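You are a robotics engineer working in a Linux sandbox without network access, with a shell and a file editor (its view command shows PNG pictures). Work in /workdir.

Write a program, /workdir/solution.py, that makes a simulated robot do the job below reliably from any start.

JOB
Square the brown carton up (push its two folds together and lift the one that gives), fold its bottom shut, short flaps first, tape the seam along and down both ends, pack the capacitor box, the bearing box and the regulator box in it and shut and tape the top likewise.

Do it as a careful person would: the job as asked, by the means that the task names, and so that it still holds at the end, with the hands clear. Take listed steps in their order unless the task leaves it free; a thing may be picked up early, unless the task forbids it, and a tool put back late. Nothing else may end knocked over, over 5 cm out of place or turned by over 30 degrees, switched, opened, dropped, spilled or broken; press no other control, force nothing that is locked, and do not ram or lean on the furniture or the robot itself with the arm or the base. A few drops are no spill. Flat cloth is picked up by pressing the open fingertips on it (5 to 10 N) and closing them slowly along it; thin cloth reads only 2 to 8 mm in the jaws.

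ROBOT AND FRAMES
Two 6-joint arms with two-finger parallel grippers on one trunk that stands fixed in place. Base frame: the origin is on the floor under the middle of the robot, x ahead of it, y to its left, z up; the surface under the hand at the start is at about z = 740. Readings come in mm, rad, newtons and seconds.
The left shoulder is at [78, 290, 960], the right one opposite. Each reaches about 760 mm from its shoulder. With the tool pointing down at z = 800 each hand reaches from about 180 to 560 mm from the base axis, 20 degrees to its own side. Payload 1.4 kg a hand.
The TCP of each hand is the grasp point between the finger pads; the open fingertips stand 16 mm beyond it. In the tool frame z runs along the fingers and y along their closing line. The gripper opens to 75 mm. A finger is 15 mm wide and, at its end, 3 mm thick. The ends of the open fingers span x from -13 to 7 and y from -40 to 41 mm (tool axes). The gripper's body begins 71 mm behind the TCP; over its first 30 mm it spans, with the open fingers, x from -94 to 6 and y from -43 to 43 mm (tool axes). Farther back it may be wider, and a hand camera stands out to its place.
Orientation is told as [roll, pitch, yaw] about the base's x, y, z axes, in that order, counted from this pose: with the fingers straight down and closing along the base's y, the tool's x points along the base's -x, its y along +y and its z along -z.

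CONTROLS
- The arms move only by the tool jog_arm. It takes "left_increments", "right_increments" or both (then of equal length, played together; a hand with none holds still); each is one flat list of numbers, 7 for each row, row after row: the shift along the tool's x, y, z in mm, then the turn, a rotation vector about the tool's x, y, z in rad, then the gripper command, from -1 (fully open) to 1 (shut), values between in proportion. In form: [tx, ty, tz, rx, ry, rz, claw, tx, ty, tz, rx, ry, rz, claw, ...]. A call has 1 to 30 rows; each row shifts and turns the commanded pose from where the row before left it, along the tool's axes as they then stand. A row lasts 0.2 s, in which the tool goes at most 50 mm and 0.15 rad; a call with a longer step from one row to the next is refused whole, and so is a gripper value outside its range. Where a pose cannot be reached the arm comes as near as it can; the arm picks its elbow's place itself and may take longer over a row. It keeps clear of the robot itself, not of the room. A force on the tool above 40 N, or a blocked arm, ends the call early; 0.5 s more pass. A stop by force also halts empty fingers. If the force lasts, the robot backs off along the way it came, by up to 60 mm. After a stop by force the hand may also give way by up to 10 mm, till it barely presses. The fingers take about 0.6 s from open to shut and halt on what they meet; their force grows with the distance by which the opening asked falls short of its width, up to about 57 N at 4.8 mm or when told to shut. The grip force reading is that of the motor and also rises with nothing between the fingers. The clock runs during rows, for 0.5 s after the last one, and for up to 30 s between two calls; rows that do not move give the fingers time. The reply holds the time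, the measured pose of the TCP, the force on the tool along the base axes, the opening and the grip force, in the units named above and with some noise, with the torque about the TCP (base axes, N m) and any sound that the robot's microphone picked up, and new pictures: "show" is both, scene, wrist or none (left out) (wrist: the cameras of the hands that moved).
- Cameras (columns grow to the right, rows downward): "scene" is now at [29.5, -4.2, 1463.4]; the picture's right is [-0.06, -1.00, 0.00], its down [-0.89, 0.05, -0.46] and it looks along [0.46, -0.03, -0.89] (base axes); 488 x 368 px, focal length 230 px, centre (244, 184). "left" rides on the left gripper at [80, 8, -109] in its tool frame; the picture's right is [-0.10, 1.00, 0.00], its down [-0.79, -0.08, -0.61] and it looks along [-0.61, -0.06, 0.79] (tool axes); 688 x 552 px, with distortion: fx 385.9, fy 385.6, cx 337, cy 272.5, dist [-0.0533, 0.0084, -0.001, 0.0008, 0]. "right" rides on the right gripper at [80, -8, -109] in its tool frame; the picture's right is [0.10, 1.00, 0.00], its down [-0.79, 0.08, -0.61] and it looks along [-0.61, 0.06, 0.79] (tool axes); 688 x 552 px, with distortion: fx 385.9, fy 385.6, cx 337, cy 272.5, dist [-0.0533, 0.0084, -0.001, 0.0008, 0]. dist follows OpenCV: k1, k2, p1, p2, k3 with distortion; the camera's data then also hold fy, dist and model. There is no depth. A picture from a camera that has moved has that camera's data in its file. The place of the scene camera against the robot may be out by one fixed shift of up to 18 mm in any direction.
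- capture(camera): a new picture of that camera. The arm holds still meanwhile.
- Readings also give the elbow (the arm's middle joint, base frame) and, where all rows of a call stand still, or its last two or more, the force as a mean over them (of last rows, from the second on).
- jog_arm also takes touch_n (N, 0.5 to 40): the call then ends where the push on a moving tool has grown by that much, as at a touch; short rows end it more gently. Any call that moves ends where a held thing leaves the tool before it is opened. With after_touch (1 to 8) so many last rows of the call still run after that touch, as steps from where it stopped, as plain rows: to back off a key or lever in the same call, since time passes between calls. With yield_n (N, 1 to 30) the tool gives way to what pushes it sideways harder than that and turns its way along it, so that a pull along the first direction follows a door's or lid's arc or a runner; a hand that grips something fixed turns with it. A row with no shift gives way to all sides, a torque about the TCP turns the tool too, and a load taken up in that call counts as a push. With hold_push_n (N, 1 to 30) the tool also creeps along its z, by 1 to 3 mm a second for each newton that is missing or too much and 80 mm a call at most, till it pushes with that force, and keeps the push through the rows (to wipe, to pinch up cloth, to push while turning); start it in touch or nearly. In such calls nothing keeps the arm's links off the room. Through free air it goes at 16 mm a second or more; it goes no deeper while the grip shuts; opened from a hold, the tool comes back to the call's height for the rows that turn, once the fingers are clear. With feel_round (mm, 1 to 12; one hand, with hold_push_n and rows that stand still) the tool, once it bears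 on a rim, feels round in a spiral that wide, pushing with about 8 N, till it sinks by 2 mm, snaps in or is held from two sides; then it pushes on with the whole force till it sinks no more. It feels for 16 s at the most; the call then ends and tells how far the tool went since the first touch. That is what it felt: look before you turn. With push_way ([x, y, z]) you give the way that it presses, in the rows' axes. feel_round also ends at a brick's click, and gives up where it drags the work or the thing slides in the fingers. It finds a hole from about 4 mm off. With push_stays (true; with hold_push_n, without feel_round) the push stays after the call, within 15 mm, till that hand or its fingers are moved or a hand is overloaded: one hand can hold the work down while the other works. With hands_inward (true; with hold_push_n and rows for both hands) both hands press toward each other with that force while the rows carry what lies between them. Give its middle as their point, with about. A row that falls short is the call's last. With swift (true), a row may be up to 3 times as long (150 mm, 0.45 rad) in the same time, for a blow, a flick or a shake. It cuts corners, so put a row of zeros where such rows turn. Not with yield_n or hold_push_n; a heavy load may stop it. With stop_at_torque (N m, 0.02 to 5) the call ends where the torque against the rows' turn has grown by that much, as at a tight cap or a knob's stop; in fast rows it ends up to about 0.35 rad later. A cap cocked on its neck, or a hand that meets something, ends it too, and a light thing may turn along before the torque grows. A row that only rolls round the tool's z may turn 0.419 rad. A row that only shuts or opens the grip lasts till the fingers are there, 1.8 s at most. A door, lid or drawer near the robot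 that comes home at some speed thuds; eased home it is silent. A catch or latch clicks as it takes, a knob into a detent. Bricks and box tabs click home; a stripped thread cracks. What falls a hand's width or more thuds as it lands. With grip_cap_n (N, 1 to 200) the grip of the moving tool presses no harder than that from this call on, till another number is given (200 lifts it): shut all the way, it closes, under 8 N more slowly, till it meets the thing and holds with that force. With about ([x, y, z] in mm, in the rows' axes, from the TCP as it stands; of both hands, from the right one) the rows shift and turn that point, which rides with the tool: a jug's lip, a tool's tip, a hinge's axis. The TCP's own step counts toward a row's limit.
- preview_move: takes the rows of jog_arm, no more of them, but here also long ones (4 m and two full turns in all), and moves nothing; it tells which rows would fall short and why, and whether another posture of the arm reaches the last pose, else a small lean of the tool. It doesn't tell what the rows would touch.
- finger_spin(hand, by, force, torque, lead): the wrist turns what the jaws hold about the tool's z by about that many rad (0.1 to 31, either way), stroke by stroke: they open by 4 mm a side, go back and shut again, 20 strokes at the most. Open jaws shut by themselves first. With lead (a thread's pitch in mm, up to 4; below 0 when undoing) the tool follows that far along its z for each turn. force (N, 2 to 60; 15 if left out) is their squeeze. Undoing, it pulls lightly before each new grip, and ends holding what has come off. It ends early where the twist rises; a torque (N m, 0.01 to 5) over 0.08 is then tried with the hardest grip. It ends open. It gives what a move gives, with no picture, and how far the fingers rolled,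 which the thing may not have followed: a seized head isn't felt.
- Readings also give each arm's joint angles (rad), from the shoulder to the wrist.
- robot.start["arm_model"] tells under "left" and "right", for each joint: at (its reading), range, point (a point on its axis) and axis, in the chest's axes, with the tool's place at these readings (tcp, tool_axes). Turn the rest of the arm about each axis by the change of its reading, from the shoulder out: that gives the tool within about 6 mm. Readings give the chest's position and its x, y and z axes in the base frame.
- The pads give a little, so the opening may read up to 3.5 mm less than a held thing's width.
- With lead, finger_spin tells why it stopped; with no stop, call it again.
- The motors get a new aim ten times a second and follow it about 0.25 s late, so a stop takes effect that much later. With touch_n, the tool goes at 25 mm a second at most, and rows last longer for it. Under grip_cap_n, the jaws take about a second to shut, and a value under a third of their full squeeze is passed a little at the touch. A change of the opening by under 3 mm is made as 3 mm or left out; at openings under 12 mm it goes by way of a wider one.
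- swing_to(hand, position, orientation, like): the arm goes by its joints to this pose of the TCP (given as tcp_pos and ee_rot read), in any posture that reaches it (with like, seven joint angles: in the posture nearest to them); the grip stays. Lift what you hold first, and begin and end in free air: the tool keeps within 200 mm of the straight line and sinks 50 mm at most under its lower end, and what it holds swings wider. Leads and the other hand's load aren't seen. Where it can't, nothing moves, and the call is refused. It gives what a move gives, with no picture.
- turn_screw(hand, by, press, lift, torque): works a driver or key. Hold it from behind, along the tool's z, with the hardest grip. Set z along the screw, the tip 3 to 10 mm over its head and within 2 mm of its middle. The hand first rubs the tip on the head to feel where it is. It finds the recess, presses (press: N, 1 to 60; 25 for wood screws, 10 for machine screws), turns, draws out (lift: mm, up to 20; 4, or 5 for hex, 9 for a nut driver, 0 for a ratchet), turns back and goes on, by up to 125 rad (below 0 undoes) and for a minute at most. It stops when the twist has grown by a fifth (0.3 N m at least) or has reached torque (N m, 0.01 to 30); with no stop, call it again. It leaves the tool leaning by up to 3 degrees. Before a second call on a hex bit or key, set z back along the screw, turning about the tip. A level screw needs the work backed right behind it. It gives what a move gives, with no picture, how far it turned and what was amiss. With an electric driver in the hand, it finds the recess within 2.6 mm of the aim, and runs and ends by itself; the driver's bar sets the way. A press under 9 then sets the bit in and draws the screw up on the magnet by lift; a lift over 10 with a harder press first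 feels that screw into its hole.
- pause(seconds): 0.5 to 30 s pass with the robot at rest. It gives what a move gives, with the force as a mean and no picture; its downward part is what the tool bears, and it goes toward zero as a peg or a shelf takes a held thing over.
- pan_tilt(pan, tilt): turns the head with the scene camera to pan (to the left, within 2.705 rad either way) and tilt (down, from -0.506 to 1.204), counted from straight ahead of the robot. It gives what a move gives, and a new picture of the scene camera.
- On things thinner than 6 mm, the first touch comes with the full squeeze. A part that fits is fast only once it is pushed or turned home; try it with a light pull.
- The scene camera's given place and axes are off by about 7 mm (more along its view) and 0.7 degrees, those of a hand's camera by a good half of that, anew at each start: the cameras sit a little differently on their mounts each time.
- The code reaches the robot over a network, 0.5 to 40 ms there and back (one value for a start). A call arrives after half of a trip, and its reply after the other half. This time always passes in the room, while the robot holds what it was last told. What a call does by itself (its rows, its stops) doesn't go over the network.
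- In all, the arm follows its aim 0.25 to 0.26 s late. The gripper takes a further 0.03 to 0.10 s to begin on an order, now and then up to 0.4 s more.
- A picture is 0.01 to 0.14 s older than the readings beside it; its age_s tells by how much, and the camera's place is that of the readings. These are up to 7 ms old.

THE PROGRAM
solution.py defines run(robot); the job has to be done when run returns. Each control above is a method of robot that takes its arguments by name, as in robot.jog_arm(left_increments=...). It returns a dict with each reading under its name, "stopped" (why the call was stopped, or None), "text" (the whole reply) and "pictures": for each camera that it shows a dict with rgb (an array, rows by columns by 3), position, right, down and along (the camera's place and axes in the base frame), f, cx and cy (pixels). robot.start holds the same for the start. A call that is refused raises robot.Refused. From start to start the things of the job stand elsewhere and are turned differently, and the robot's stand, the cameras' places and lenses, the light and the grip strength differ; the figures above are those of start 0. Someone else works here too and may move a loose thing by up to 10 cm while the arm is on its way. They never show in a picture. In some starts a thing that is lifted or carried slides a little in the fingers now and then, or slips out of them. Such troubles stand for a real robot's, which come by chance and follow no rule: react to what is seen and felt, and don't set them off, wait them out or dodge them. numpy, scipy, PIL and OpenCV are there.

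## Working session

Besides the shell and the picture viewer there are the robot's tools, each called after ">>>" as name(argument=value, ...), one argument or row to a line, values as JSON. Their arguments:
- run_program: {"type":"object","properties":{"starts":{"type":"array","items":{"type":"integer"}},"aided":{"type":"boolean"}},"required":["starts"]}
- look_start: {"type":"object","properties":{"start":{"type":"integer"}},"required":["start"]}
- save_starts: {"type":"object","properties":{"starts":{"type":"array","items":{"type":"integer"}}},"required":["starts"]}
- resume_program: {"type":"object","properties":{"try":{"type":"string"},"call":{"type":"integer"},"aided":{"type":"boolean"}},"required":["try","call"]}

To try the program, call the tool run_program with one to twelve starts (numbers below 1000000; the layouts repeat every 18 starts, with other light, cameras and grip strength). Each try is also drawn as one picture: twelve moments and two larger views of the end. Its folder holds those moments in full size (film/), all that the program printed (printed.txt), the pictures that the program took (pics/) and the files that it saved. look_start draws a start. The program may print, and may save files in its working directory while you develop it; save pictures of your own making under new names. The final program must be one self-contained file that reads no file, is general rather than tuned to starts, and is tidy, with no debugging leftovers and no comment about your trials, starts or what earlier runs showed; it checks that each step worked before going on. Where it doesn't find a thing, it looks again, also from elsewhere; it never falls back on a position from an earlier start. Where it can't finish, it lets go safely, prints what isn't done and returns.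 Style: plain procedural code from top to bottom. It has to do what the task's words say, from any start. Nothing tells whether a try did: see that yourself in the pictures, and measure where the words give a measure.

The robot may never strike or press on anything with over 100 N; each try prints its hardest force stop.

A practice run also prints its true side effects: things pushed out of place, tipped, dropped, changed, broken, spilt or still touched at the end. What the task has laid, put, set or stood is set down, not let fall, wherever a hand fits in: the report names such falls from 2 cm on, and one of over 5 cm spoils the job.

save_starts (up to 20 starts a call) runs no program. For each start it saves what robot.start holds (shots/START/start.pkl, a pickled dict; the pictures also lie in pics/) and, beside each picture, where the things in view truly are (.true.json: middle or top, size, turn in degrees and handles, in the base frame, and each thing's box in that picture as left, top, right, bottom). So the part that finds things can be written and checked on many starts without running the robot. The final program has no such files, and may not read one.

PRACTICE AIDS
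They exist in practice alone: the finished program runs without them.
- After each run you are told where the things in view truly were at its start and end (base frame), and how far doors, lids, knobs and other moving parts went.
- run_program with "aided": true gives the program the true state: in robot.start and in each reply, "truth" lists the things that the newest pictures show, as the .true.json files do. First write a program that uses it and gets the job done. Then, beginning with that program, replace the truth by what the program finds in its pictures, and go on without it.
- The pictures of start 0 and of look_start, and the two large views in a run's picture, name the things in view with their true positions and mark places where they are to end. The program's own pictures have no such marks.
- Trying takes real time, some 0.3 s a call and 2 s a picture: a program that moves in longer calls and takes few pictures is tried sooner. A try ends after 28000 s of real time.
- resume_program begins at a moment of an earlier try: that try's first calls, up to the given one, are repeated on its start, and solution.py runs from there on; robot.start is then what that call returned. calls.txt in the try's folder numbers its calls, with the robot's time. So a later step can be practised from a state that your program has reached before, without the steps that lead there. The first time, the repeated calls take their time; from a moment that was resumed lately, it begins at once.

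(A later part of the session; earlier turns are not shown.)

View /workdir/pics/all0.png

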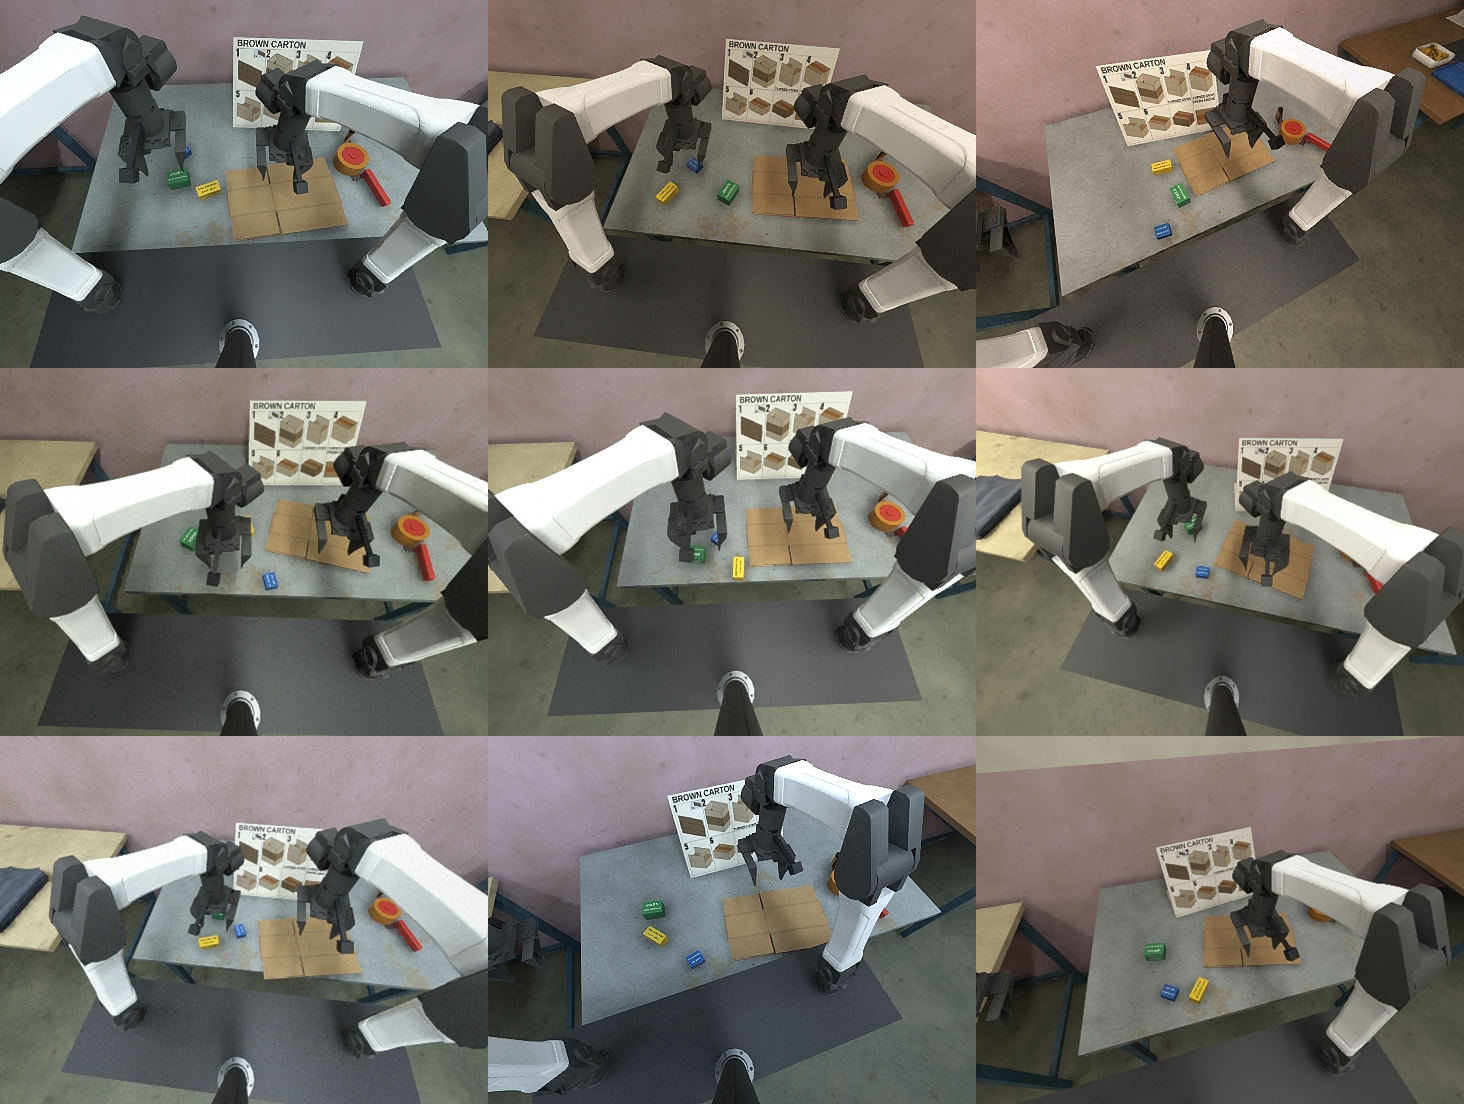

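View /workdir/pics/all1.png

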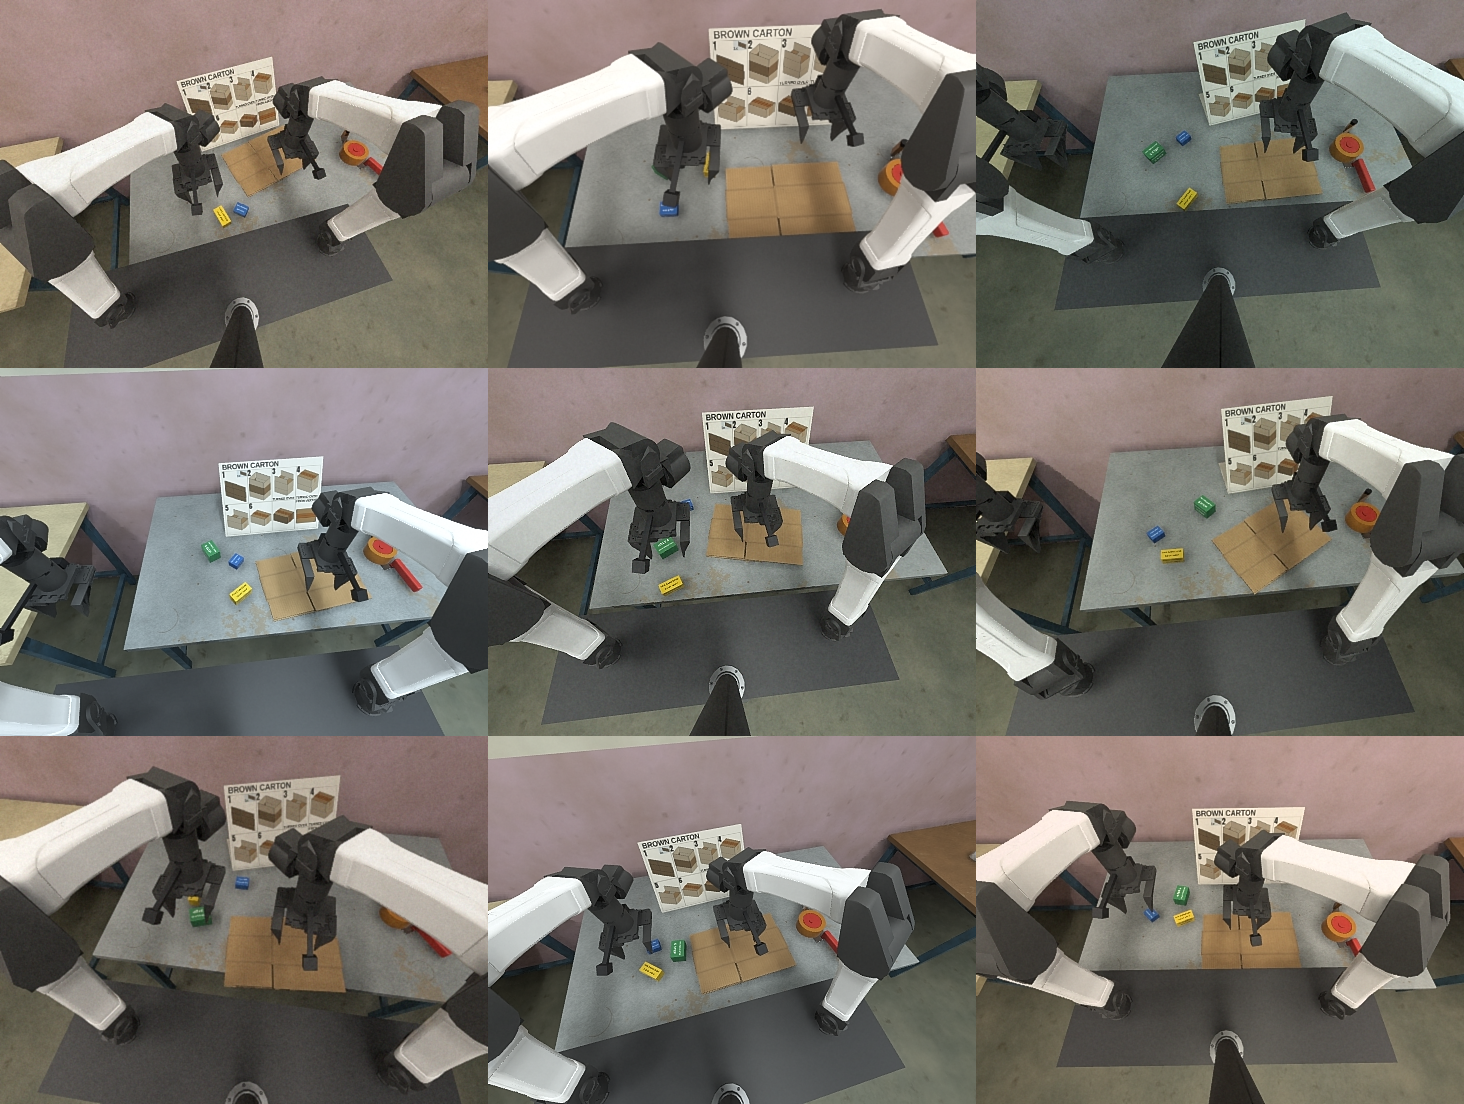

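```bash
cd /workdir; cat > kin0.py <<'E'
import pickle, numpy as np
from scipy.spatial.transform import Rotation as Ro
np.set_printoptions(precision=3,suppress=True,linewidth=150)
def fk(m,q):
    R=np.eye(3);t=np.zeros(3);P=[];A=[]
    for i in range(7):
        a=np.array(m['axis'][i]);p=np.array(m['point'][i])
        P.append(R@p+t);A.append(R@a)
        if np.linalg.norm(a)<.5: continue
        r=Ro.from_rotvec(a/np.linalg.norm(a)*(q[i]-m['at'][i])).as_matrix()
        t=t+R@(p-r@p);R=R@r
    return R@np.array(m['tcp'])+t,R@np.array(m['tool_axes']).T,np.array(P),np.array(A),R@np.array(m['tool_axes'])
for s in (0,2,7):
    d=pickle.load(open(f'shots/{s}/start.pkl','rb'))
    for h in ('left','right'):
        print(s,h,d[h+'_tcp_pos'],d[h+'_ee_rot'],d[h+'_joint angles'])
        for x in fk(d['arm_model'][h],[0,0,0,np.pi/2,0,np.pi/2,0]): print(x)
for s in range(18):
    d=pickle.load(open(f'shots/{s}/start.pkl','rb'))
    print(s,d['left_tcp_pos'],d['left_ee_rot'],d['right_tcp_pos'],d['right_ee_rot'],d['pictures']['scene']['position'],d['pictures']['scene']['f'],d['pictures']['left']['f'],d['pictures']['right']['f'],d['pictures']['left']['rgb'].shape)
E
python3 kin0.py
```

```text
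0 left [299.3, 148.1, 1023.9] [0.002, -0.004, -0.005] [0.494, 0.201, 0.0, 1.428, 1.51, 1.574, 0.49]
[565.265 300.007 280.108]
[[ 0. -0.  1.]
 [-0.  1.  0.]
 [-1. -0.  0.]]
[[ 60.    300.    -40.9  ]
 [ 80.    299.99    0.   ]
 [ 80.    299.99    0.   ]
 [ 80.021 299.961 264.042]
 [324.941 299.952 324.055]
 [398.938 300.013 363.603]
 [434.242 300.003 324.139]]
[[ 0.  0. -1.]
 [-0.  1.  0.]
 [ 0.  0.  0.]
 [-0.  1.  0.]
 [-0.  1. -0.]
 [-0. -0.  1.]
 [-1. -0. -0.]]
[[-0.008 -0.     1.   ]
 [ 0.     1.    -0.   ]
 [-1.    -0.    -0.008]]
0 right [308.0, -125.4, 952.1] [-0.012, 0.005, 0.005] [0.543, 0.274, 0.0, 1.623, 1.255, 1.578, 0.538]
[ 565.365 -300.034  279.908]
[[-0.  0.  1.]
 [ 0.  1. -0.]
 [-1.  0. -0.]]
[[  60.    -300.     -40.9  ]
 [  80.014 -299.942    0.   ]
 [  80.014 -299.942    0.   ]
 [  80.001 -299.972  263.995]
 [ 325.034 -299.94   324.012]
 [ 399.032 -299.94   363.449]
 [ 434.342 -300.028  323.987]]
[[ 0.  0.  1.]
 [ 0.  1.  0.]
 [ 0.  0.  0.]
 [ 0.  1. -0.]
 [ 0.  1. -0.]
 [-0.  0. -1.]
 [ 1. -0. -0.]]
[[ 0.01  0.    1.  ]
 [ 0.    1.   -0.  ]
 [-1.    0.    0.01]]
2 left [299.7, 397.4, 950.0] [0.01, 0.007, 0.004] [-0.325, 0.117, 0.0, 1.822, 1.206, 1.583, -0.321]
[565.317 299.967 279.981]
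[[ 0.  0.  1.]
 [-0.  1.  0.]
 [-1. -0. -0.]]
[[ 60.    300.    -40.9  ]
 [ 80.049 300.002   0.   ]
 [ 80.049 300.002   0.   ]
 [ 79.967 299.941 263.977]
 [324.985 299.998 324.007]
 [398.941 299.972 363.523]
 [434.289 300.019 324.03 ]]
[[ 0.  0. -1.]
 [ 0.  1.  0.]
 [ 0.  0.  0.]
 [ 0.  1.  0.]
 [ 0.  1.  0.]
 [ 0. -0.  1.]
 [-1. -0.  0.]]
[[ 0.015  0.     1.   ]
 [-0.     1.    -0.   ]
 [-1.    -0.     0.014]]
2 right [310.1, -241.4, 1010.5] [0.002, 0.007, 0.0] [0.195, 0.119, 0.0, 1.581, 1.45, 1.567, 0.194]
[ 565.362 -299.954  279.979]
[[-0.  0.  1.]
 [ 0.  1. -0.]
 [-1.  0. -0.]]
[[  60.    -300.     -40.9  ]
 [  79.984 -299.964    0.   ]
 [  79.984 -299.964    0.   ]
 [  80.035 -299.976  264.036]
 [ 325.024 -299.942  324.038]
 [ 399.051 -299.97   363.485]
 [ 434.327 -300.005  323.997]]
[[ 0.  0.  1.]
 [-0.  1.  0.]
 [ 0.  0.  0.]
 [-0.  1.  0.]
 [-0.  1.  0.]
 [-0. -0. -1.]
 [ 1. -0. -0.]]
[[ 0.015  0.     1.   ]
 [ 0.     1.    -0.   ]
 [-1.     0.     0.015]]
7 left [299.5, 403.8, 950.9] [0.009, 0.002, 0.002] [-0.346, 0.119, 0.0, 1.815, 1.206, 1.58, -0.344]
[565.306 299.959 279.986]
[[ 0.  0.  1.]
 [ 0.  1.  0.]
 [-1.  0.  0.]]
[[ 60.    300.    -40.9  ]
 [ 79.992 300.026   0.   ]
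 [ 79.992 300.026   0.   ]
 [ 80.039 299.941 264.052]
 [325.04  299.911 323.992]
 [399.016 299.971 363.517]
 [434.341 299.927 324.011]]
[[ 0.  0. -1.]
 [-0.  1.  0.]
 [ 0.  0.  0.]
 [-0.  1. -0.]
 [-0.  1. -0.]
 [-0. -0.  1.]
 [-1. -0. -0.]]
[[ 0.003  0.     1.   ]
 [ 0.     1.    -0.   ]
 [-1.     0.     0.003]]
7 right [353.9, -233.7, 978.7] [0.009, -0.002, 0.0] [0.19, 0.272, 0.0, 1.518, 1.346, 1.564, 0.19]
[ 565.306 -299.979  279.889]
[[-0.  0.  1.]
 [-0.  1. -0.]
 [-1. -0. -0.]]
[[  60.    -300.     -40.9  ]
 [  79.965 -299.968    0.   ]
 [  79.965 -299.968    0.   ]
 [  80.064 -299.999  263.976]
 [ 325.014 -299.989  323.943]
 [ 398.98  -300.006  363.447]
 [ 434.316 -300.053  323.935]]
[[ 0.  0.  1.]
 [ 0.  1.  0.]
 [ 0.  0.  0.]
 [ 0.  1. -0.]
 [ 0.  1. -0.]
 [-0.  0. -1.]
 [ 1. -0. -0.]]
[[-0.005  0.     1.   ]
 [-0.     1.    -0.   ]
 [-1.    -0.    -0.005]]
0 [299.3, 148.1, 1023.9] [0.002, -0.004, -0.005] [308.0, -125.4, 952.1] [-0.012, 0.005, 0.005] [  29.5   -4.2 1463.4] 230.1 385.9 385.9 (552, 688, 3)
1 [361.6, 161.4, 952.9] [0.004, -0.005, 0.0] [290.3, -165.0, 979.5] [0.009, -0.004, -0.002] [  32.4    7.3 1466.1] 218.4 385.9 385.9 (552, 688, 3)
2 [299.7, 397.4, 950.0] [0.01, 0.007, 0.004] [310.1, -241.4, 1010.5] [0.002, 0.007, 0.0] [  20.8  -31.7 1462. ] 199.1 385.9 385.9 (552, 688, 3)
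3 [268.0, 46.4, 953.8] [-0.009, 0.002, -0.003] [317.4, -233.3, 952.9] [0.007, 0.002, 0.0] [  30.9    1.6 1464.3] 224.2 385.9 385.9 (552, 688, 3)
4 [265.5, 60.9, 1002.9] [-0.007, 0.002, 0.0] [339.8, -199.5, 952.1] [0.009, 0.0, -0.002] [  26.1   -2.8 1460.6] 214.4 385.9 385.9 (552, 688, 3)
5 [336.1, 204.2, 952.7] [-0.012, -0.002, -0.004] [270.7, -27.4, 954.3] [0.011, 0.0, 0.002] [  30.8   16.4 1465.8] 189.4 385.9 385.9 (552, 688, 3)
6 [319.1, 103.8, 952.6] [0.002, -0.009, 0.001] [285.8, -171.0, 1024.4] [0.005, 0.002, 0.0] [  35.7    9.3 1469.2] 195.3 385.9 385.9 (552, 688, 3)
7 [299.5, 403.8, 950.9] [0.009, 0.002, 0.002] [353.9, -233.7, 978.7] [0.009, -0.002, 0.0] [  26.6  -24.9 1464.2] 218.1 385.9 385.9 (552, 688, 3)
8 [292.6, 419.6, 972.7] [0.014, -0.002, 0.005] [328.7, -216.0, 972.6] [0.002, 0.007, -0.002] [  44.6  -24.5 1482.1] 219.7 385.9 385.9 (552, 688, 3)
9 [272.5, 24.5, 953.3] [-0.002, -0.009, -0.003] [293.7, -261.5, 951.6] [0.007, 0.002, -0.001] [  26.8  -21.  1463.4] 185.8 385.9 385.9 (552, 688, 3)
10 [266.0, 58.6, 977.9] [-0.01, 0.0, -0.004] [377.2, -247.6, 951.9] [0.006, 0.005, -0.002] [  25.5   -4.5 1460.2] 250.3 385.9 385.9 (552, 688, 3)
11 [278.0, 443.3, 979.4] [0.007, 0.007, 0.0] [277.1, -185.1, 1008.0] [0.005, 0.002, 0.0] [  19.2   -4.3 1455.8] 195.2 385.9 385.9 (552, 688, 3)
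12 [303.3, 394.6, 950.6] [0.01, 0.002, 0.003] [307.4, -247.3, 952.2] [0.007, -0.002, 0.0] [  43.9   -9.5 1477.9] 217.3 385.9 385.9 (552, 688, 3)
13 [249.5, 107.7, 1020.4] [-0.009, 0.004, -0.002] [314.0, -114.8, 953.3] [-0.003, -0.009, 0.004] [  26.5   -8.3 1461.2] 210.5 385.9 385.9 (552, 688, 3)
14 [366.8, 461.8, 951.2] [0.014, -0.003, 0.0] [363.1, -262.2, 952.1] [0.007, -0.004, 0.0] [  31.4   -8.2 1465.2] 228.8 385.9 385.9 (552, 688, 3)
15 [288.3, 167.2, 1020.9] [-0.009, 0.0, 0.002] [267.3, -64.6, 988.3] [0.016, -0.016, 0.004] [  33.8   10.1 1467.5] 231.1 385.9 385.9 (552, 688, 3)
16 [347.0, 181.2, 950.8] [0.003, 0.021, -0.002] [308.8, -124.9, 952.7] [0.005, 0.0, 0.0] [  38.3  -20.8 1473.9] 197.9 385.9 385.9 (552, 688, 3)
17 [307.9, 246.6, 984.7] [-0.009, -0.003, 0.0] [265.9, -59.7, 952.2] [-0.003, -0.002, 0.003] [  27.7   -0.5 1461.7] 191.9 385.9 385.9 (552, 688, 3)
```

```bash
mkdir -p /workdir/dev; cd /workdir/dev; cat > kin.py <<'E'
import numpy as np
from scipy.spatial.transform import Rotation

DOWN = np.diag([-1.0, 1.0, -1.0])
SIDE = {"left": 1.0, "right": -1.0}
JOINT_LOW = np.array([-2.583, -1.535, 0.035, -1.535, 0.035, -2.059])
JOINT_HIGH = np.array([3.019, 2.059, 3.054, 1.535, 3.106, 2.059])


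def rot(axis, angle):
    axis = np.asarray(axis, float)
    return Rotation.from_rotvec(axis / np.linalg.norm(axis) * angle).as_matrix()


def rx(a):
    c, s = np.cos(a), np.sin(a)
    return np.array([[1, 0, 0], [0, c, -s], [0, s, c]])


def ry(a):
    c, s = np.cos(a), np.sin(a)
    return np.array([[c, 0, s], [0, 1, 0], [-s, 0, c]])


def rz(a):
    c, s = np.cos(a), np.sin(a)
    return np.array([[c, -s, 0], [s, c, 0], [0, 0, 1]])


FWD = np.array([[0, 0, 1.0], [0, 1, 0], [-1, 0, 0]])


def fk(hand, q, links=False):
    s = SIDE[hand]
    R = rz(-s * q[0])
    p1 = np.array([60, 300 * s, 960.0]) + R @ [20, 0, 0]
    R = R @ ry(q[1])
    p2 = p1 + R @ [0, 0, 264]
    R = R @ ry(q[2] - np.pi / 2)
    p3 = p2 + R @ [245, 0, 60]
    R = R @ ry(q[3])
    p4 = p3 + R @ [74, 0, 0]
    R = R @ rz(s * (q[4] - np.pi / 2)) @ rx(-s * q[5])
    p = p4 + R @ [166.3, 0, -44]
    if links:
        return p, R @ FWD, np.array([p1, p2, p3, p4])
    return p, R @ FWD


def ik(hand, p, R):
    s = SIDE[hand]
    w = np.asarray(p, float) - R @ [44, 0, 166.3] - [60, 300 * s, 960]
    az = np.arctan2(w[1], w[0])
    M = rz(-az) @ R @ FWD.T
    yaw = np.arcsin(np.clip(M[1, 0], -1, 1))
    pitch = np.arctan2(-M[2, 0], M[0, 0])
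    roll = np.arctan2(-M[1, 2], M[1, 1])
    r = np.hypot(w[0], w[1]) - 20 - 74 * np.cos(pitch)
    h = w[2] + 74 * np.sin(pitch)
    d = np.hypot(r, h)
    a, b = 264.0, np.hypot(245, 60)
    c = (d * d - a * a - b * b) / (2 * a * b)
    bend = np.arccos(np.clip(c, -1, 1))
    q2 = np.arctan2(r, h) - np.arctan2(b * np.sin(bend), a + b * np.cos(bend))
    q3 = bend + np.arctan2(60, 245)
    q = np.array([-s * az, q2, q3, pitch - q2 - q3 + np.pi / 2, np.pi / 2 + s * yaw, -s * roll])
    margin = min((q - JOINT_LOW).min(), (JOINT_HIGH - q).min(), (a + b - d) / 100)
    return q, margin
E
python3 - <<'E'
import sys; sys.path.insert(0,'/workdir/dev')
from kin import *
import pickle
for s in range(0,18,4):
    d=pickle.load(open(f'/workdir/shots/{s}/start.pkl','rb'))
    for h in SIDE:
        q=np.delete(d[h+'_joint angles'],2)
        p,R=fk(h,q); e=d[h+'_ee_rot']; Rm=rz(e[2])@ry(e[1])@rx(e[0])@DOWN
        print((p-d[h+'_tcp_pos']).round(1),Rotation.from_matrix(R@Rm.T).as_rotvec().round(3),(ik(h,p,R)[0]-q).round(3))
E
cat > lib0.py <<'E'
import pickle, time
np.set_printoptions(precision=3, suppress=True, linewidth=170)
D = np.radians
def pose_of(r, h):
    e = r[h + "_ee_rot"]
    return np.array(r[h + "_tcp_pos"], float), rz(e[2]) @ ry(e[1]) @ rx(e[0]) @ DOWN
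def rows_between(a, b, claw, step=40, turn=0.13):
    rv = Rotation.from_matrix(a[1].T @ b[1]).as_rotvec()
    n = max(1, int(np.ceil(max(np.linalg.norm(b[0] - a[0]) / step, np.linalg.norm(rv) / turn))))
    rows = []; R = a[1]
    for i in range(n):
        rows += list(R.T @ (b[0] - a[0]) / n) + list(rv / n) + [claw]
        R = R @ Rotation.from_rotvec(rv / n).as_matrix()
    return [float(x) for x in rows]
E
cat > e1.py <<'E'
def run(robot):
    r = robot.start
    print([k for k in r], [m for m in dir(robot) if not m.startswith('_')])
    def go(r, h, p, R, claw=-1, show=None):
        t=time.time()
        kw={h + "_increments": rows_between(pose_of(r, h), (np.array(p, float), R), claw)}
        if show: kw['show']=show
        r = robot.jog_arm(**kw)
        pp, RR = pose_of(r, h)
        print(h, p, 'err', pp - p, Rotation.from_matrix(RR @ R.T).as_rotvec(), 'ik', ik(h, p, R), r['stopped'], time.time()-t)
        return r
    r = go(r, 'left', [300, 400, 950], DOWN)
    print(r['text'])
    for i in range(4):
        r = robot.jog_arm(left_increments=[0,0,0,0,0,0,-1]*2)
        print(r['time'], r['left_tcp_pos'], r['left_ee_rot'], r['left_ft_force'])
    for i in range(12):
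        r = robot.jog_arm(left_increments=[0,0,-1,0,0,0,-1])
        print(r['time'], r['left_tcp_pos'], r['left_ee_rot'], r['left_ft_force'])
    for i in range(12):
        r = robot.jog_arm(left_increments=[0,0,1,0,0,0,-1])
        print(r['time'], r['left_tcp_pos'], r['left_ee_rot'], r['left_ft_force'])
    r = go(r, 'right', [500, -225, 1060], ry(D(-35)) @ DOWN, show='wrist')
    r = go(r, 'right', [540, -225, 980], ry(D(-50)) @ DOWN, show='wrist')
    r = go(r, 'right', [600, -130, 970], ry(D(-50)) @ DOWN, show='wrist')
    r = go(r, 'right', [590, -330, 970], ry(D(-50)) @ DOWN, show='wrist')
    r = go(r, 'right', [430, -430, 900], DOWN, show='wrist')
    r = go(r, 'right', [500, -430, 850], DOWN, show='wrist')
    r = go(r, 'right', [500, -430, 850], rz(D(-90))@DOWN, show='wrist')
    r = go(r, 'right', [500, -430, 850], rz(D(70))@DOWN, show='wrist')
    r = go(r, 'right', [200, -600, 950], rz(D(-60))@DOWN, show='scene')
    print(r['text'])
    print(r['truth'])
E
cat kin.py lib0.py e1.py > ../solution.py
```

```text
[-0.1  0.1 -0. ] [-0.     0.     0.001] [ 0. -0.  0. -0.  0. -0.]
[-0.1 -0.   0.3] [0. 0. 0.] [ 0.  0. -0.  0.  0.  0.]
[-0.1 -0.   0.2] [-0.001 -0.001 -0.   ] [ 0.  0. -0.  0.  0. -0.]
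[-0.2  0.1 -0.2] [0.    0.    0.001] [-0. -0.  0. -0.  0. -0.]
[-0.1 -0.2 -0.1] [-0.002 -0.     0.002] [-0.  0.  0. -0.  0. -0.]
[0.3 0.  0.2] [ 0.001 -0.002 -0.   ] [ 0. -0.  0. -0.  0.  0.]
[ 0.1 -0.2  0. ] [ 0.001 -0.001 -0.002] [ 0. -0.  0. -0.  0.  0.]
[-0.1  0.2 -0.2] [ 0. -0.  0.] [-0. -0.  0. -0.  0. -0.]
[ 0.   0.3 -0.1] [ 0.    -0.001  0.002] [ 0.  0.  0. -0.  0.  0.]
[ 0.2 -0.1  0.1] [ 0.001 -0.001  0.   ] [-0.  0. -0.  0.  0. -0.]
```

>>> run_program(
  starts=[0],
  aided=true,
)

```text
start 0: the program ran to its end; ended at 44 s after 38 calls; force stops 0; side effects: none; picture: runs/003_start0/film.png
truly, at the start (base frame, mm): brown carton middle [332.0, -89.0, 742.0], turned -85.0 degrees; capacitor box middle [369.0, 84.0, 758.0], turned -72.0 degrees; brown carton inside top [288.0, -93.0, 818.0], turned -85.0 degrees; bearing box middle [536.0, 183.0, 754.0], turned 44.0 degrees; regulator box middle [416.0, 187.0, 762.0], turned 102.0 degrees; brown carton left wall middle [329.0, -54.0, 748.0], turned to 2.0 degrees (shut 90.0, open 0.0); brown carton left bottom flap middle [245.0, -62.0, 748.0], turned to 0.0 degrees (shut 90.0, open 0.0); brown carton front bottom flap middle [244.0, -97.0, 742.0], turned to 0.0 degrees (shut 90.0, open 0.0); brown carton back wall middle [346.0, -238.0, 751.0], turned to 178.0 degrees (shut 90.0, open 0.0); brown carton left top flap middle [414.0, -46.0, 748.0], turned to 0.0 degrees (shut 90.0, open 0.0); brown carton back bottom flap middle [257.0, -246.0, 751.0], turned to 0.0 degrees (shut 90.0, open 0.0); brown carton front top flap middle [421.0, -81.0, 742.0], turned to 0.0 degrees (shut 90.0, open 0.0); brown carton back top flap middle [434.0, -230.0, 751.0], turned to 0.0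 degrees (shut 90.0, open 0.0); red tape gun middle [426.0, -434.0, 769.0], turned 14.0 degrees; carton leaflet middle [723.0, -225.0, 873.0], turned -96.0 degrees
truly, at the end (base frame, mm): brown carton middle [332.0, -89.0, 742.0], turned -85.0 degrees; capacitor box middle [369.0, 84.0, 758.0], turned -72.0 degrees; brown carton inside top [288.0, -93.0, 818.0], turned -85.0 degrees; bearing box middle [536.0, 183.0, 754.0], turned 44.0 degrees; regulator box middle [416.0, 187.0, 762.0], turned 102.0 degrees; red tape gun middle [426.0, -434.0, 769.0], turned 14.0 degrees; brown carton back bottom flap middle [257.0, -246.0, 751.0], turned to 0.0 degrees (shut 90.0, open 0.0)
truly, parts that move: brown carton left wall turns from 90 (shut) to 0 (open) degrees: 2 at the start, 2 to 2 on the way, 2 at the end; brown carton left bottom flap turns from 90 (shut) to 0 (open) degrees: 0 at the start, 0 to 0 on the way, 0 at the end; brown carton front bottom flap turns from 90 (shut) to 0 (open) degrees: 0 at the start, 0 to 0 on the way, 0 at the end; brown carton back wall turns from 90 (shut) to 0 (open) degrees: 178 at the start, 178 to 178 on the way, 178 at the end; brown carton left top flap turns from 90 (shut) to 0 (open) degrees: 0 at the start, 0 to 0 on the way, 0 at the end; brown carton back bottom flap turns from 90 (shut) to 0 (open) degrees: 0 at the start, 0 to 0 on the way, 0 at the end; brown carton front top flap turns from 90 (shut) to 0 (open) degrees: 0 at the start, 0 to 0 on the way, 0 at the end; brown carton back top flap turns from 90 (shut) to 0 (open) degrees: 0 at the start, 0 to 0 on the way, 0 at the end
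.571,  1.194]), np.float64(0.3539788423740202)) None 2.119903802871704
right [500, -430, 850] err [-2.1 -5.3 -0.8] [-0.006 -0.002 -0.023] ik (array([-0.192,  0.835,  1.162,  1.144,  1.571, -1.414]), np.float64(0.391143496847959)) None 2.886409044265747
right [200, -600, 950] err [ 1.9 -1.4  2. ] [-0.    -0.006  0.016] ik (array([-1.124,  0.401,  1.461,  1.28 ,  1.571, -0.077]), np.float64(0.25506178722962836)) None 2.2215757369995117
time: 44.4
left_tcp_pos: [300.1, 402.1, 953.0]
left_ee_rot: [0.011, -0.007, 0.002]
left_ft_force: [-0.2, 0.0, 0.5]
left_ft_torque: [0.04, 0.03, -0.01]
left_finger_gap: 75.0
left_finger_force: 0.1
left_joint angles: [-0.34, 0.11, 0.0, 1.815, 1.206, 1.58, -0.339]
left_elbow: [106.1, 315.9, 1222.1]
right_tcp_pos: [201.9, -601.4, 952.0]
right_ee_rot: [0.005, -0.003, -1.031]
right_ft_force: [-1.1, 3.2, -1.6]
right_ft_torque: [-0.01, 0.05, 0.01]
right_finger_gap: 75.0
right_finger_force: 0.1
right_joint angles: [-1.122, 0.405, 0.0, 1.447, 1.286, 1.566, -0.091]
right_elbow: [114.1, -411.9, 1203.0]
right joints allow a turn about the tool's z of: [2.269, -1.92]
chest position: [-0.1, 0.1, 959.9]
chest axes: [[1.0, 0.0, 0.0], [0.0, 1.0, 0.0], [0.0, 0.0, 1.0]]
head pan, tilt: [-0.056, 1.093]
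[{'name': 'brown carton', 'centre': [332.0, -89.0, 742.0], 'size': [220.0, 101.0, 4.0], 'yaw': -85.0, 'tilt': 0, 'foot_top_z': [740.0, 743.0]}, {'name': 'capacitor box', 'centre': [369.0, 84.0, 758.0], 'size': [75.0, 36.0, 36.0], 'yaw': -72.0, 'tilt': 0, 'foot_top_z': [740.0, 776.0]}, {'name': 'brown carton inside', 'top': [288.0, -93.0, 818.0], 'size': [208.0, 138.0], 'yaw': -85.0}, {'name': 'bearing box', 'centre': [536.0, 183.0, 754.0], 'size': [50.0, 40.0, 28.0], 'yaw': 44.0, 'tilt': 0, 'foot_top_z': [740.0, 768.0]}, {'name': 'regulator box', 'centre': [416.0, 187.0, 762.0], 'size': [70.0, 50.0, 45.0], 'yaw': 102.0, 'tilt': 0, 'foot_top_z': [740.0, 785.0]}, {'name': 'red tape gun', 'centre': [426.0, -434.0, 769.0], 'size': [307.0, 125.0, 58.0], 'yaw': 14.0, 'tilt': 0, 'foot_top_z': [740.0, 798.0], 'handles': [[339.0, -473.0, 769.0]]}, {'name': 'brown carton back bottom flap', 'centre': [257.0, -246.0, 751.0], 'handles': [[231.0, -285.0, 751.0]], 'moves': 'turns', 'axis': [0.09, -1.0, 0.0], 'pivot': [296.0, -243.0, 751.0], 'now': 0.0, 'shut_open': [90.0, 0.0]}, {'name': 'brown carton right wall', 'centre': [349.0, -273.0, 744.0], 'moves': 'turns', 'axis': [-1.0, -0.09, 0.0], 'pivot': [342.0, -199.0, 743.0], 'now': 2.0, 'shut_open': [90.0, 0.0]}]
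```

```bash
cd /workdir/runs/003_start0; ls . pics film; head -c 5000 printed.txt; head -5 calls.txt; python3 -c "
from PIL import Image
import glob
f=sorted(glob.glob('pics/*right.png'))[1:]
print(f)
for k in range(2):
  W=Image.new('RGB',(688*2,552*2))
  for i in range(4):
    W.paste(Image.open(f[i+4*k]).rotate(180),(688*(i%2),552*(i//2)))
  W.save(f'/workdir/pics/m{k}.png')
"
```

```text
.:
calls.txt
film
film.png
pics
printed.txt
solution.py

film:
00_0s.png
01_6s.png
02_11s.png
03_11s.png
04_16s.png
05_21s.png
06_26s.png
07_32s.png
08_40s.png
09_40s.png
10_44s.png
11_44s.png

pics:
000_left.json
000_left.png
000_right.json
000_right.png
000_scene.json
000_scene.png
034_right.json
034_right.png
035_right.json
035_right.png
037_right.json
037_right.png
038_right.json
038_right.png
039_right.json
039_right.png
040_right.json
040_right.png
042_right.json
042_right.png
043_right.json
043_right.png
045_scene.json
045_scene.png
['stopped', 'text', 'time', 'left_tcp_pos', 'left_ee_rot', 'left_ft_force', 'left_ft_torque', 'left_finger_gap', 'left_finger_force', 'left_joint angles', 'left_elbow', 'right_tcp_pos', 'right_ee_rot', 'right_ft_force', 'right_ft_torque', 'right_finger_gap', 'right_finger_force', 'right_joint angles', 'right_elbow', 'chest position', 'chest axes', 'head pan, tilt', 'truth', 'pictures', 'arm_model'] ['Refused', 'start']
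left [300, 400, 950] err [-2.6  1.1  3.6] [ 0.01  -0.002  0.002] ik (array([-0.339,  0.117,  1.821,  1.204,  1.571, -0.339]), np.float64(0.3311345060166633)) None 0.9491934776306152
time: 2.0
left_tcp_pos: [297.4, 401.1, 953.6]
left_ee_rot: [0.01, -0.002, 0.002]
left_ft_force: [-0.9, -0.6, 1.8]
left_ft_torque: [0.06, 0.02, 0.03]
left_finger_gap: 75.0
left_finger_force: 0.2
left_joint angles: [-0.339, 0.105, 0.0, 1.822, 1.211, 1.58, -0.339]
left_elbow: [104.8, 315.8, 1223.0]
right_tcp_pos: [308.1, -125.4, 952.1]
right_ee_rot: [-0.012, 0.005, 0.005]
right_ft_force: [-0.6, -0.5, 0.1]
right_ft_torque: [-0.02, 0.01, 0.0]
right_finger_gap: 75.0
right_finger_force: 0.1
right_joint angles: [0.543, 0.274, 0.0, 1.623, 1.255, 1.58, 0.538]
right_elbow: [137.9, -253.0, 1214.0]
left joints allow a turn about the tool's z of: [1.745, -2.443]
chest position: [-0.1, 0.1, 959.9]
chest axes: [[1.0, 0.0, 0.0], [0.0, 1.0, 0.0], [0.0, 0.0, 1.0]]
head pan, tilt: [-0.056, 1.093]
2.9 [297.3, 401.2, 953.6] [0.01, -0.002, 0.002] [-0.8, 0.0, 0.3]
3.8 [297.3, 401.2, 953.6] [0.01, -0.002, 0.002] [-0.3, 0.2, 1.0]
4.7 [297.3, 401.2, 953.6] [0.01, -0.002, 0.002] [0.1, -0.4, 0.3]
5.7 [297.3, 401.2, 953.6] [0.01, -0.002, 0.002] [-0.7, 0.9, 0.2]
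6.4 [297.2, 401.3, 953.3] [0.008, 0.0, 0.002] [-1.7, -0.6, -0.2]
7.1 [297.3, 401.1, 953.4] [0.008, 0.0, 0.002] [-1.3, -0.9, 0.3]
7.8 [297.2, 401.4, 953.6] [0.008, 0.0, 0.002] [-1.9, -1.7, -0.6]
8.5 [297.5, 401.0, 954.0] [0.008, 0.0, 0.002] [-2.3, -0.4, -1.7]
9.2 [297.6, 401.1, 954.0] [0.008, 0.0, 0.002] [-2.7, -0.5, -1.5]
10.0 [297.7, 400.8, 955.3] [0.008, 0.0, 0.0] [-2.1, 0.0, -1.1]
10.7 [298.0, 400.7, 956.3] [0.01, -0.002, 0.0] [-2.1, -0.5, -1.0]
11.4 [297.5, 400.9, 956.3] [0.008, 0.0, 0.0] [-1.9, -0.6, -0.8]
12.1 [298.3, 400.9, 958.0] [0.008, -0.002, 0.0] [-0.8, -0.8, -1.3]
12.8 [299.0, 400.9, 959.8] [0.01, -0.002, 0.0] [-2.4, 0.1, -0.1]
13.6 [298.6, 401.0, 960.3] [0.008, -0.002, 0.0] [-2.2, -0.9, -1.3]
14.3 [298.1, 400.9, 961.3] [0.008, 0.002, 0.0] [-1.3, 0.7, -1.2]
15.0 [298.2, 401.0, 961.2] [0.008, 0.0, 0.002] [-0.4, -0.7, -1.2]
15.7 [298.3, 401.2, 961.1] [0.008, 0.0, 0.002] [0.7, 0.0, 0.2]
16.4 [298.5, 401.2, 961.1] [0.008, 0.0, 0.002] [-0.3, -0.4, 1.0]
17.1 [299.2, 401.6, 960.9] [0.011, -0.003, 0.001] [0.0, -0.5, 0.6]
17.9 [299.2, 401.6, 960.9] [0.011, -0.003, 0.001] [0.4, -0.1, 0.6]
18.6 [299.8, 401.3, 959.6] [0.011, -0.005, 0.0] [-1.0, 0.0, 1.3]
19.3 [299.5, 402.0, 958.4] [0.011, -0.003, 0.001] [-1.5, -0.8, 0.5]
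20.0 [300.0, 402.2, 956.8] [0.011, -0.005, 0.001] [0.0, -0.7, 0.5]
20.7 [300.2, 402.4, 956.6] [0.012, -0.007, 0.002] [0.1, -0.5, 2.1]
21.5 [300.6, 401.6, 955.0] [0.011, -0.007, 0.0] [0.7, 0.9, 1.3]
22.2 [300.3, 402.1, 954.0] [0.011, -0.007, 0.002] [-0.3, -0.4, 0.2]
22.9 [300.1, 402.1, 953.0] [0.012, -0.007, 0.002] [-0.4, -0.1, 1.5]
right [500, -225, 1060] err [-4.3  1.6 -1.2] [-0.002  0.005  0.001] ik (array([0.195, 0.325, 1.195, 1.019, 1.682, 0.16 ]), np.float64(0.5155392618906813)) None 1.5305235385894775
right [540, -225, 980] err [5.7 0.1 0.3] [ 0.009 -0.     0.002] ik (array([0.194, 0.246, 1.754, 0.278, 1.719, 0.126]), np.float64(1.256594523733143)) None 1.2288329601287842
right [600, -130, 970] err [-2.2 -1.   4.3] [ 0.    -0.008  0.003] ik (array([0.368, 0.586, 1.303, 0.414, 1.85 , 0.243]), np.float64(0.7121753027750469)) None 1.103372573852539
right [590, -330, 970] err [ 0.4 -0.6 -7.8] [-0.01   0.014 -0.015] ik (array([-0.07 ,  0.416,  1.567,  0.287,  1.518, -0.045]), np.float64(1.0937794587655878)) None 1.3495559692382812
right [430, -430, 900] err [1.3 2.5 8.4] [ 0.011 -0.018  0.011] ik (array([-0.304,  0.666,  1.253,  1.222,  1.571, -0.304]), np.float64(0.3125779271892639)) None 1.598456621170044
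right [500, -430, 850] err [-0.4 -5.   0.8] [-0.007 -0.005 -0.   ] ik (array([-0.262,  1.049,  0.766,  1.326,  1.571, -0.262]), np.float64(0.17754355159591625)) None 1.2790629863739014
right [500, -430, 850] err [  0.3   3.5 -11.9] [0.002 0.025 0.011] ik (array([-0.377,  0.882,  1.079,  1.181,  1.571,  1.194]), np.float64(0.3539788423740202)) None 2.119903802871704
right [500, -430, 850] err [-2.1 -5.3 -0.8] [-0.006 -0.002 -0.023] ik (array([-0.192,  0.835,  1.162,  1.144,  1.571, -1.414]), np.float64(0.391143496847959)) None 2.886409044265747
right [200, -600, 950] err [ 1.9 -1.4  2. ] [-0.    -0.006  0.016] ik (array([-1.124,  0.401,  1.461,  1.28 ,  1.571, -0.077]), np.float64(0.25506178722962836)) None 2.2215757369995117
time: 44.4
left_tcp_pos: [300.1, 402.1, 953.0]
left_ee_rot: [0.011, -0.007, 0.002]
left_ft_force: [-0.2, 0.0, 0.5]
left_ft_torque: [0.04, 0.031 2.0 s jog_arm
2 2.9 s jog_arm
3 3.8 s jog_arm
4 4.7 s jog_arm
5 5.7 s jog_arm
['pics/034_right.png', 'pics/035_right.png', 'pics/037_right.png', 'pics/038_right.png', 'pics/039_right.png', 'pics/040_right.png', 'pics/042_right.png', 'pics/043_right.png']
```

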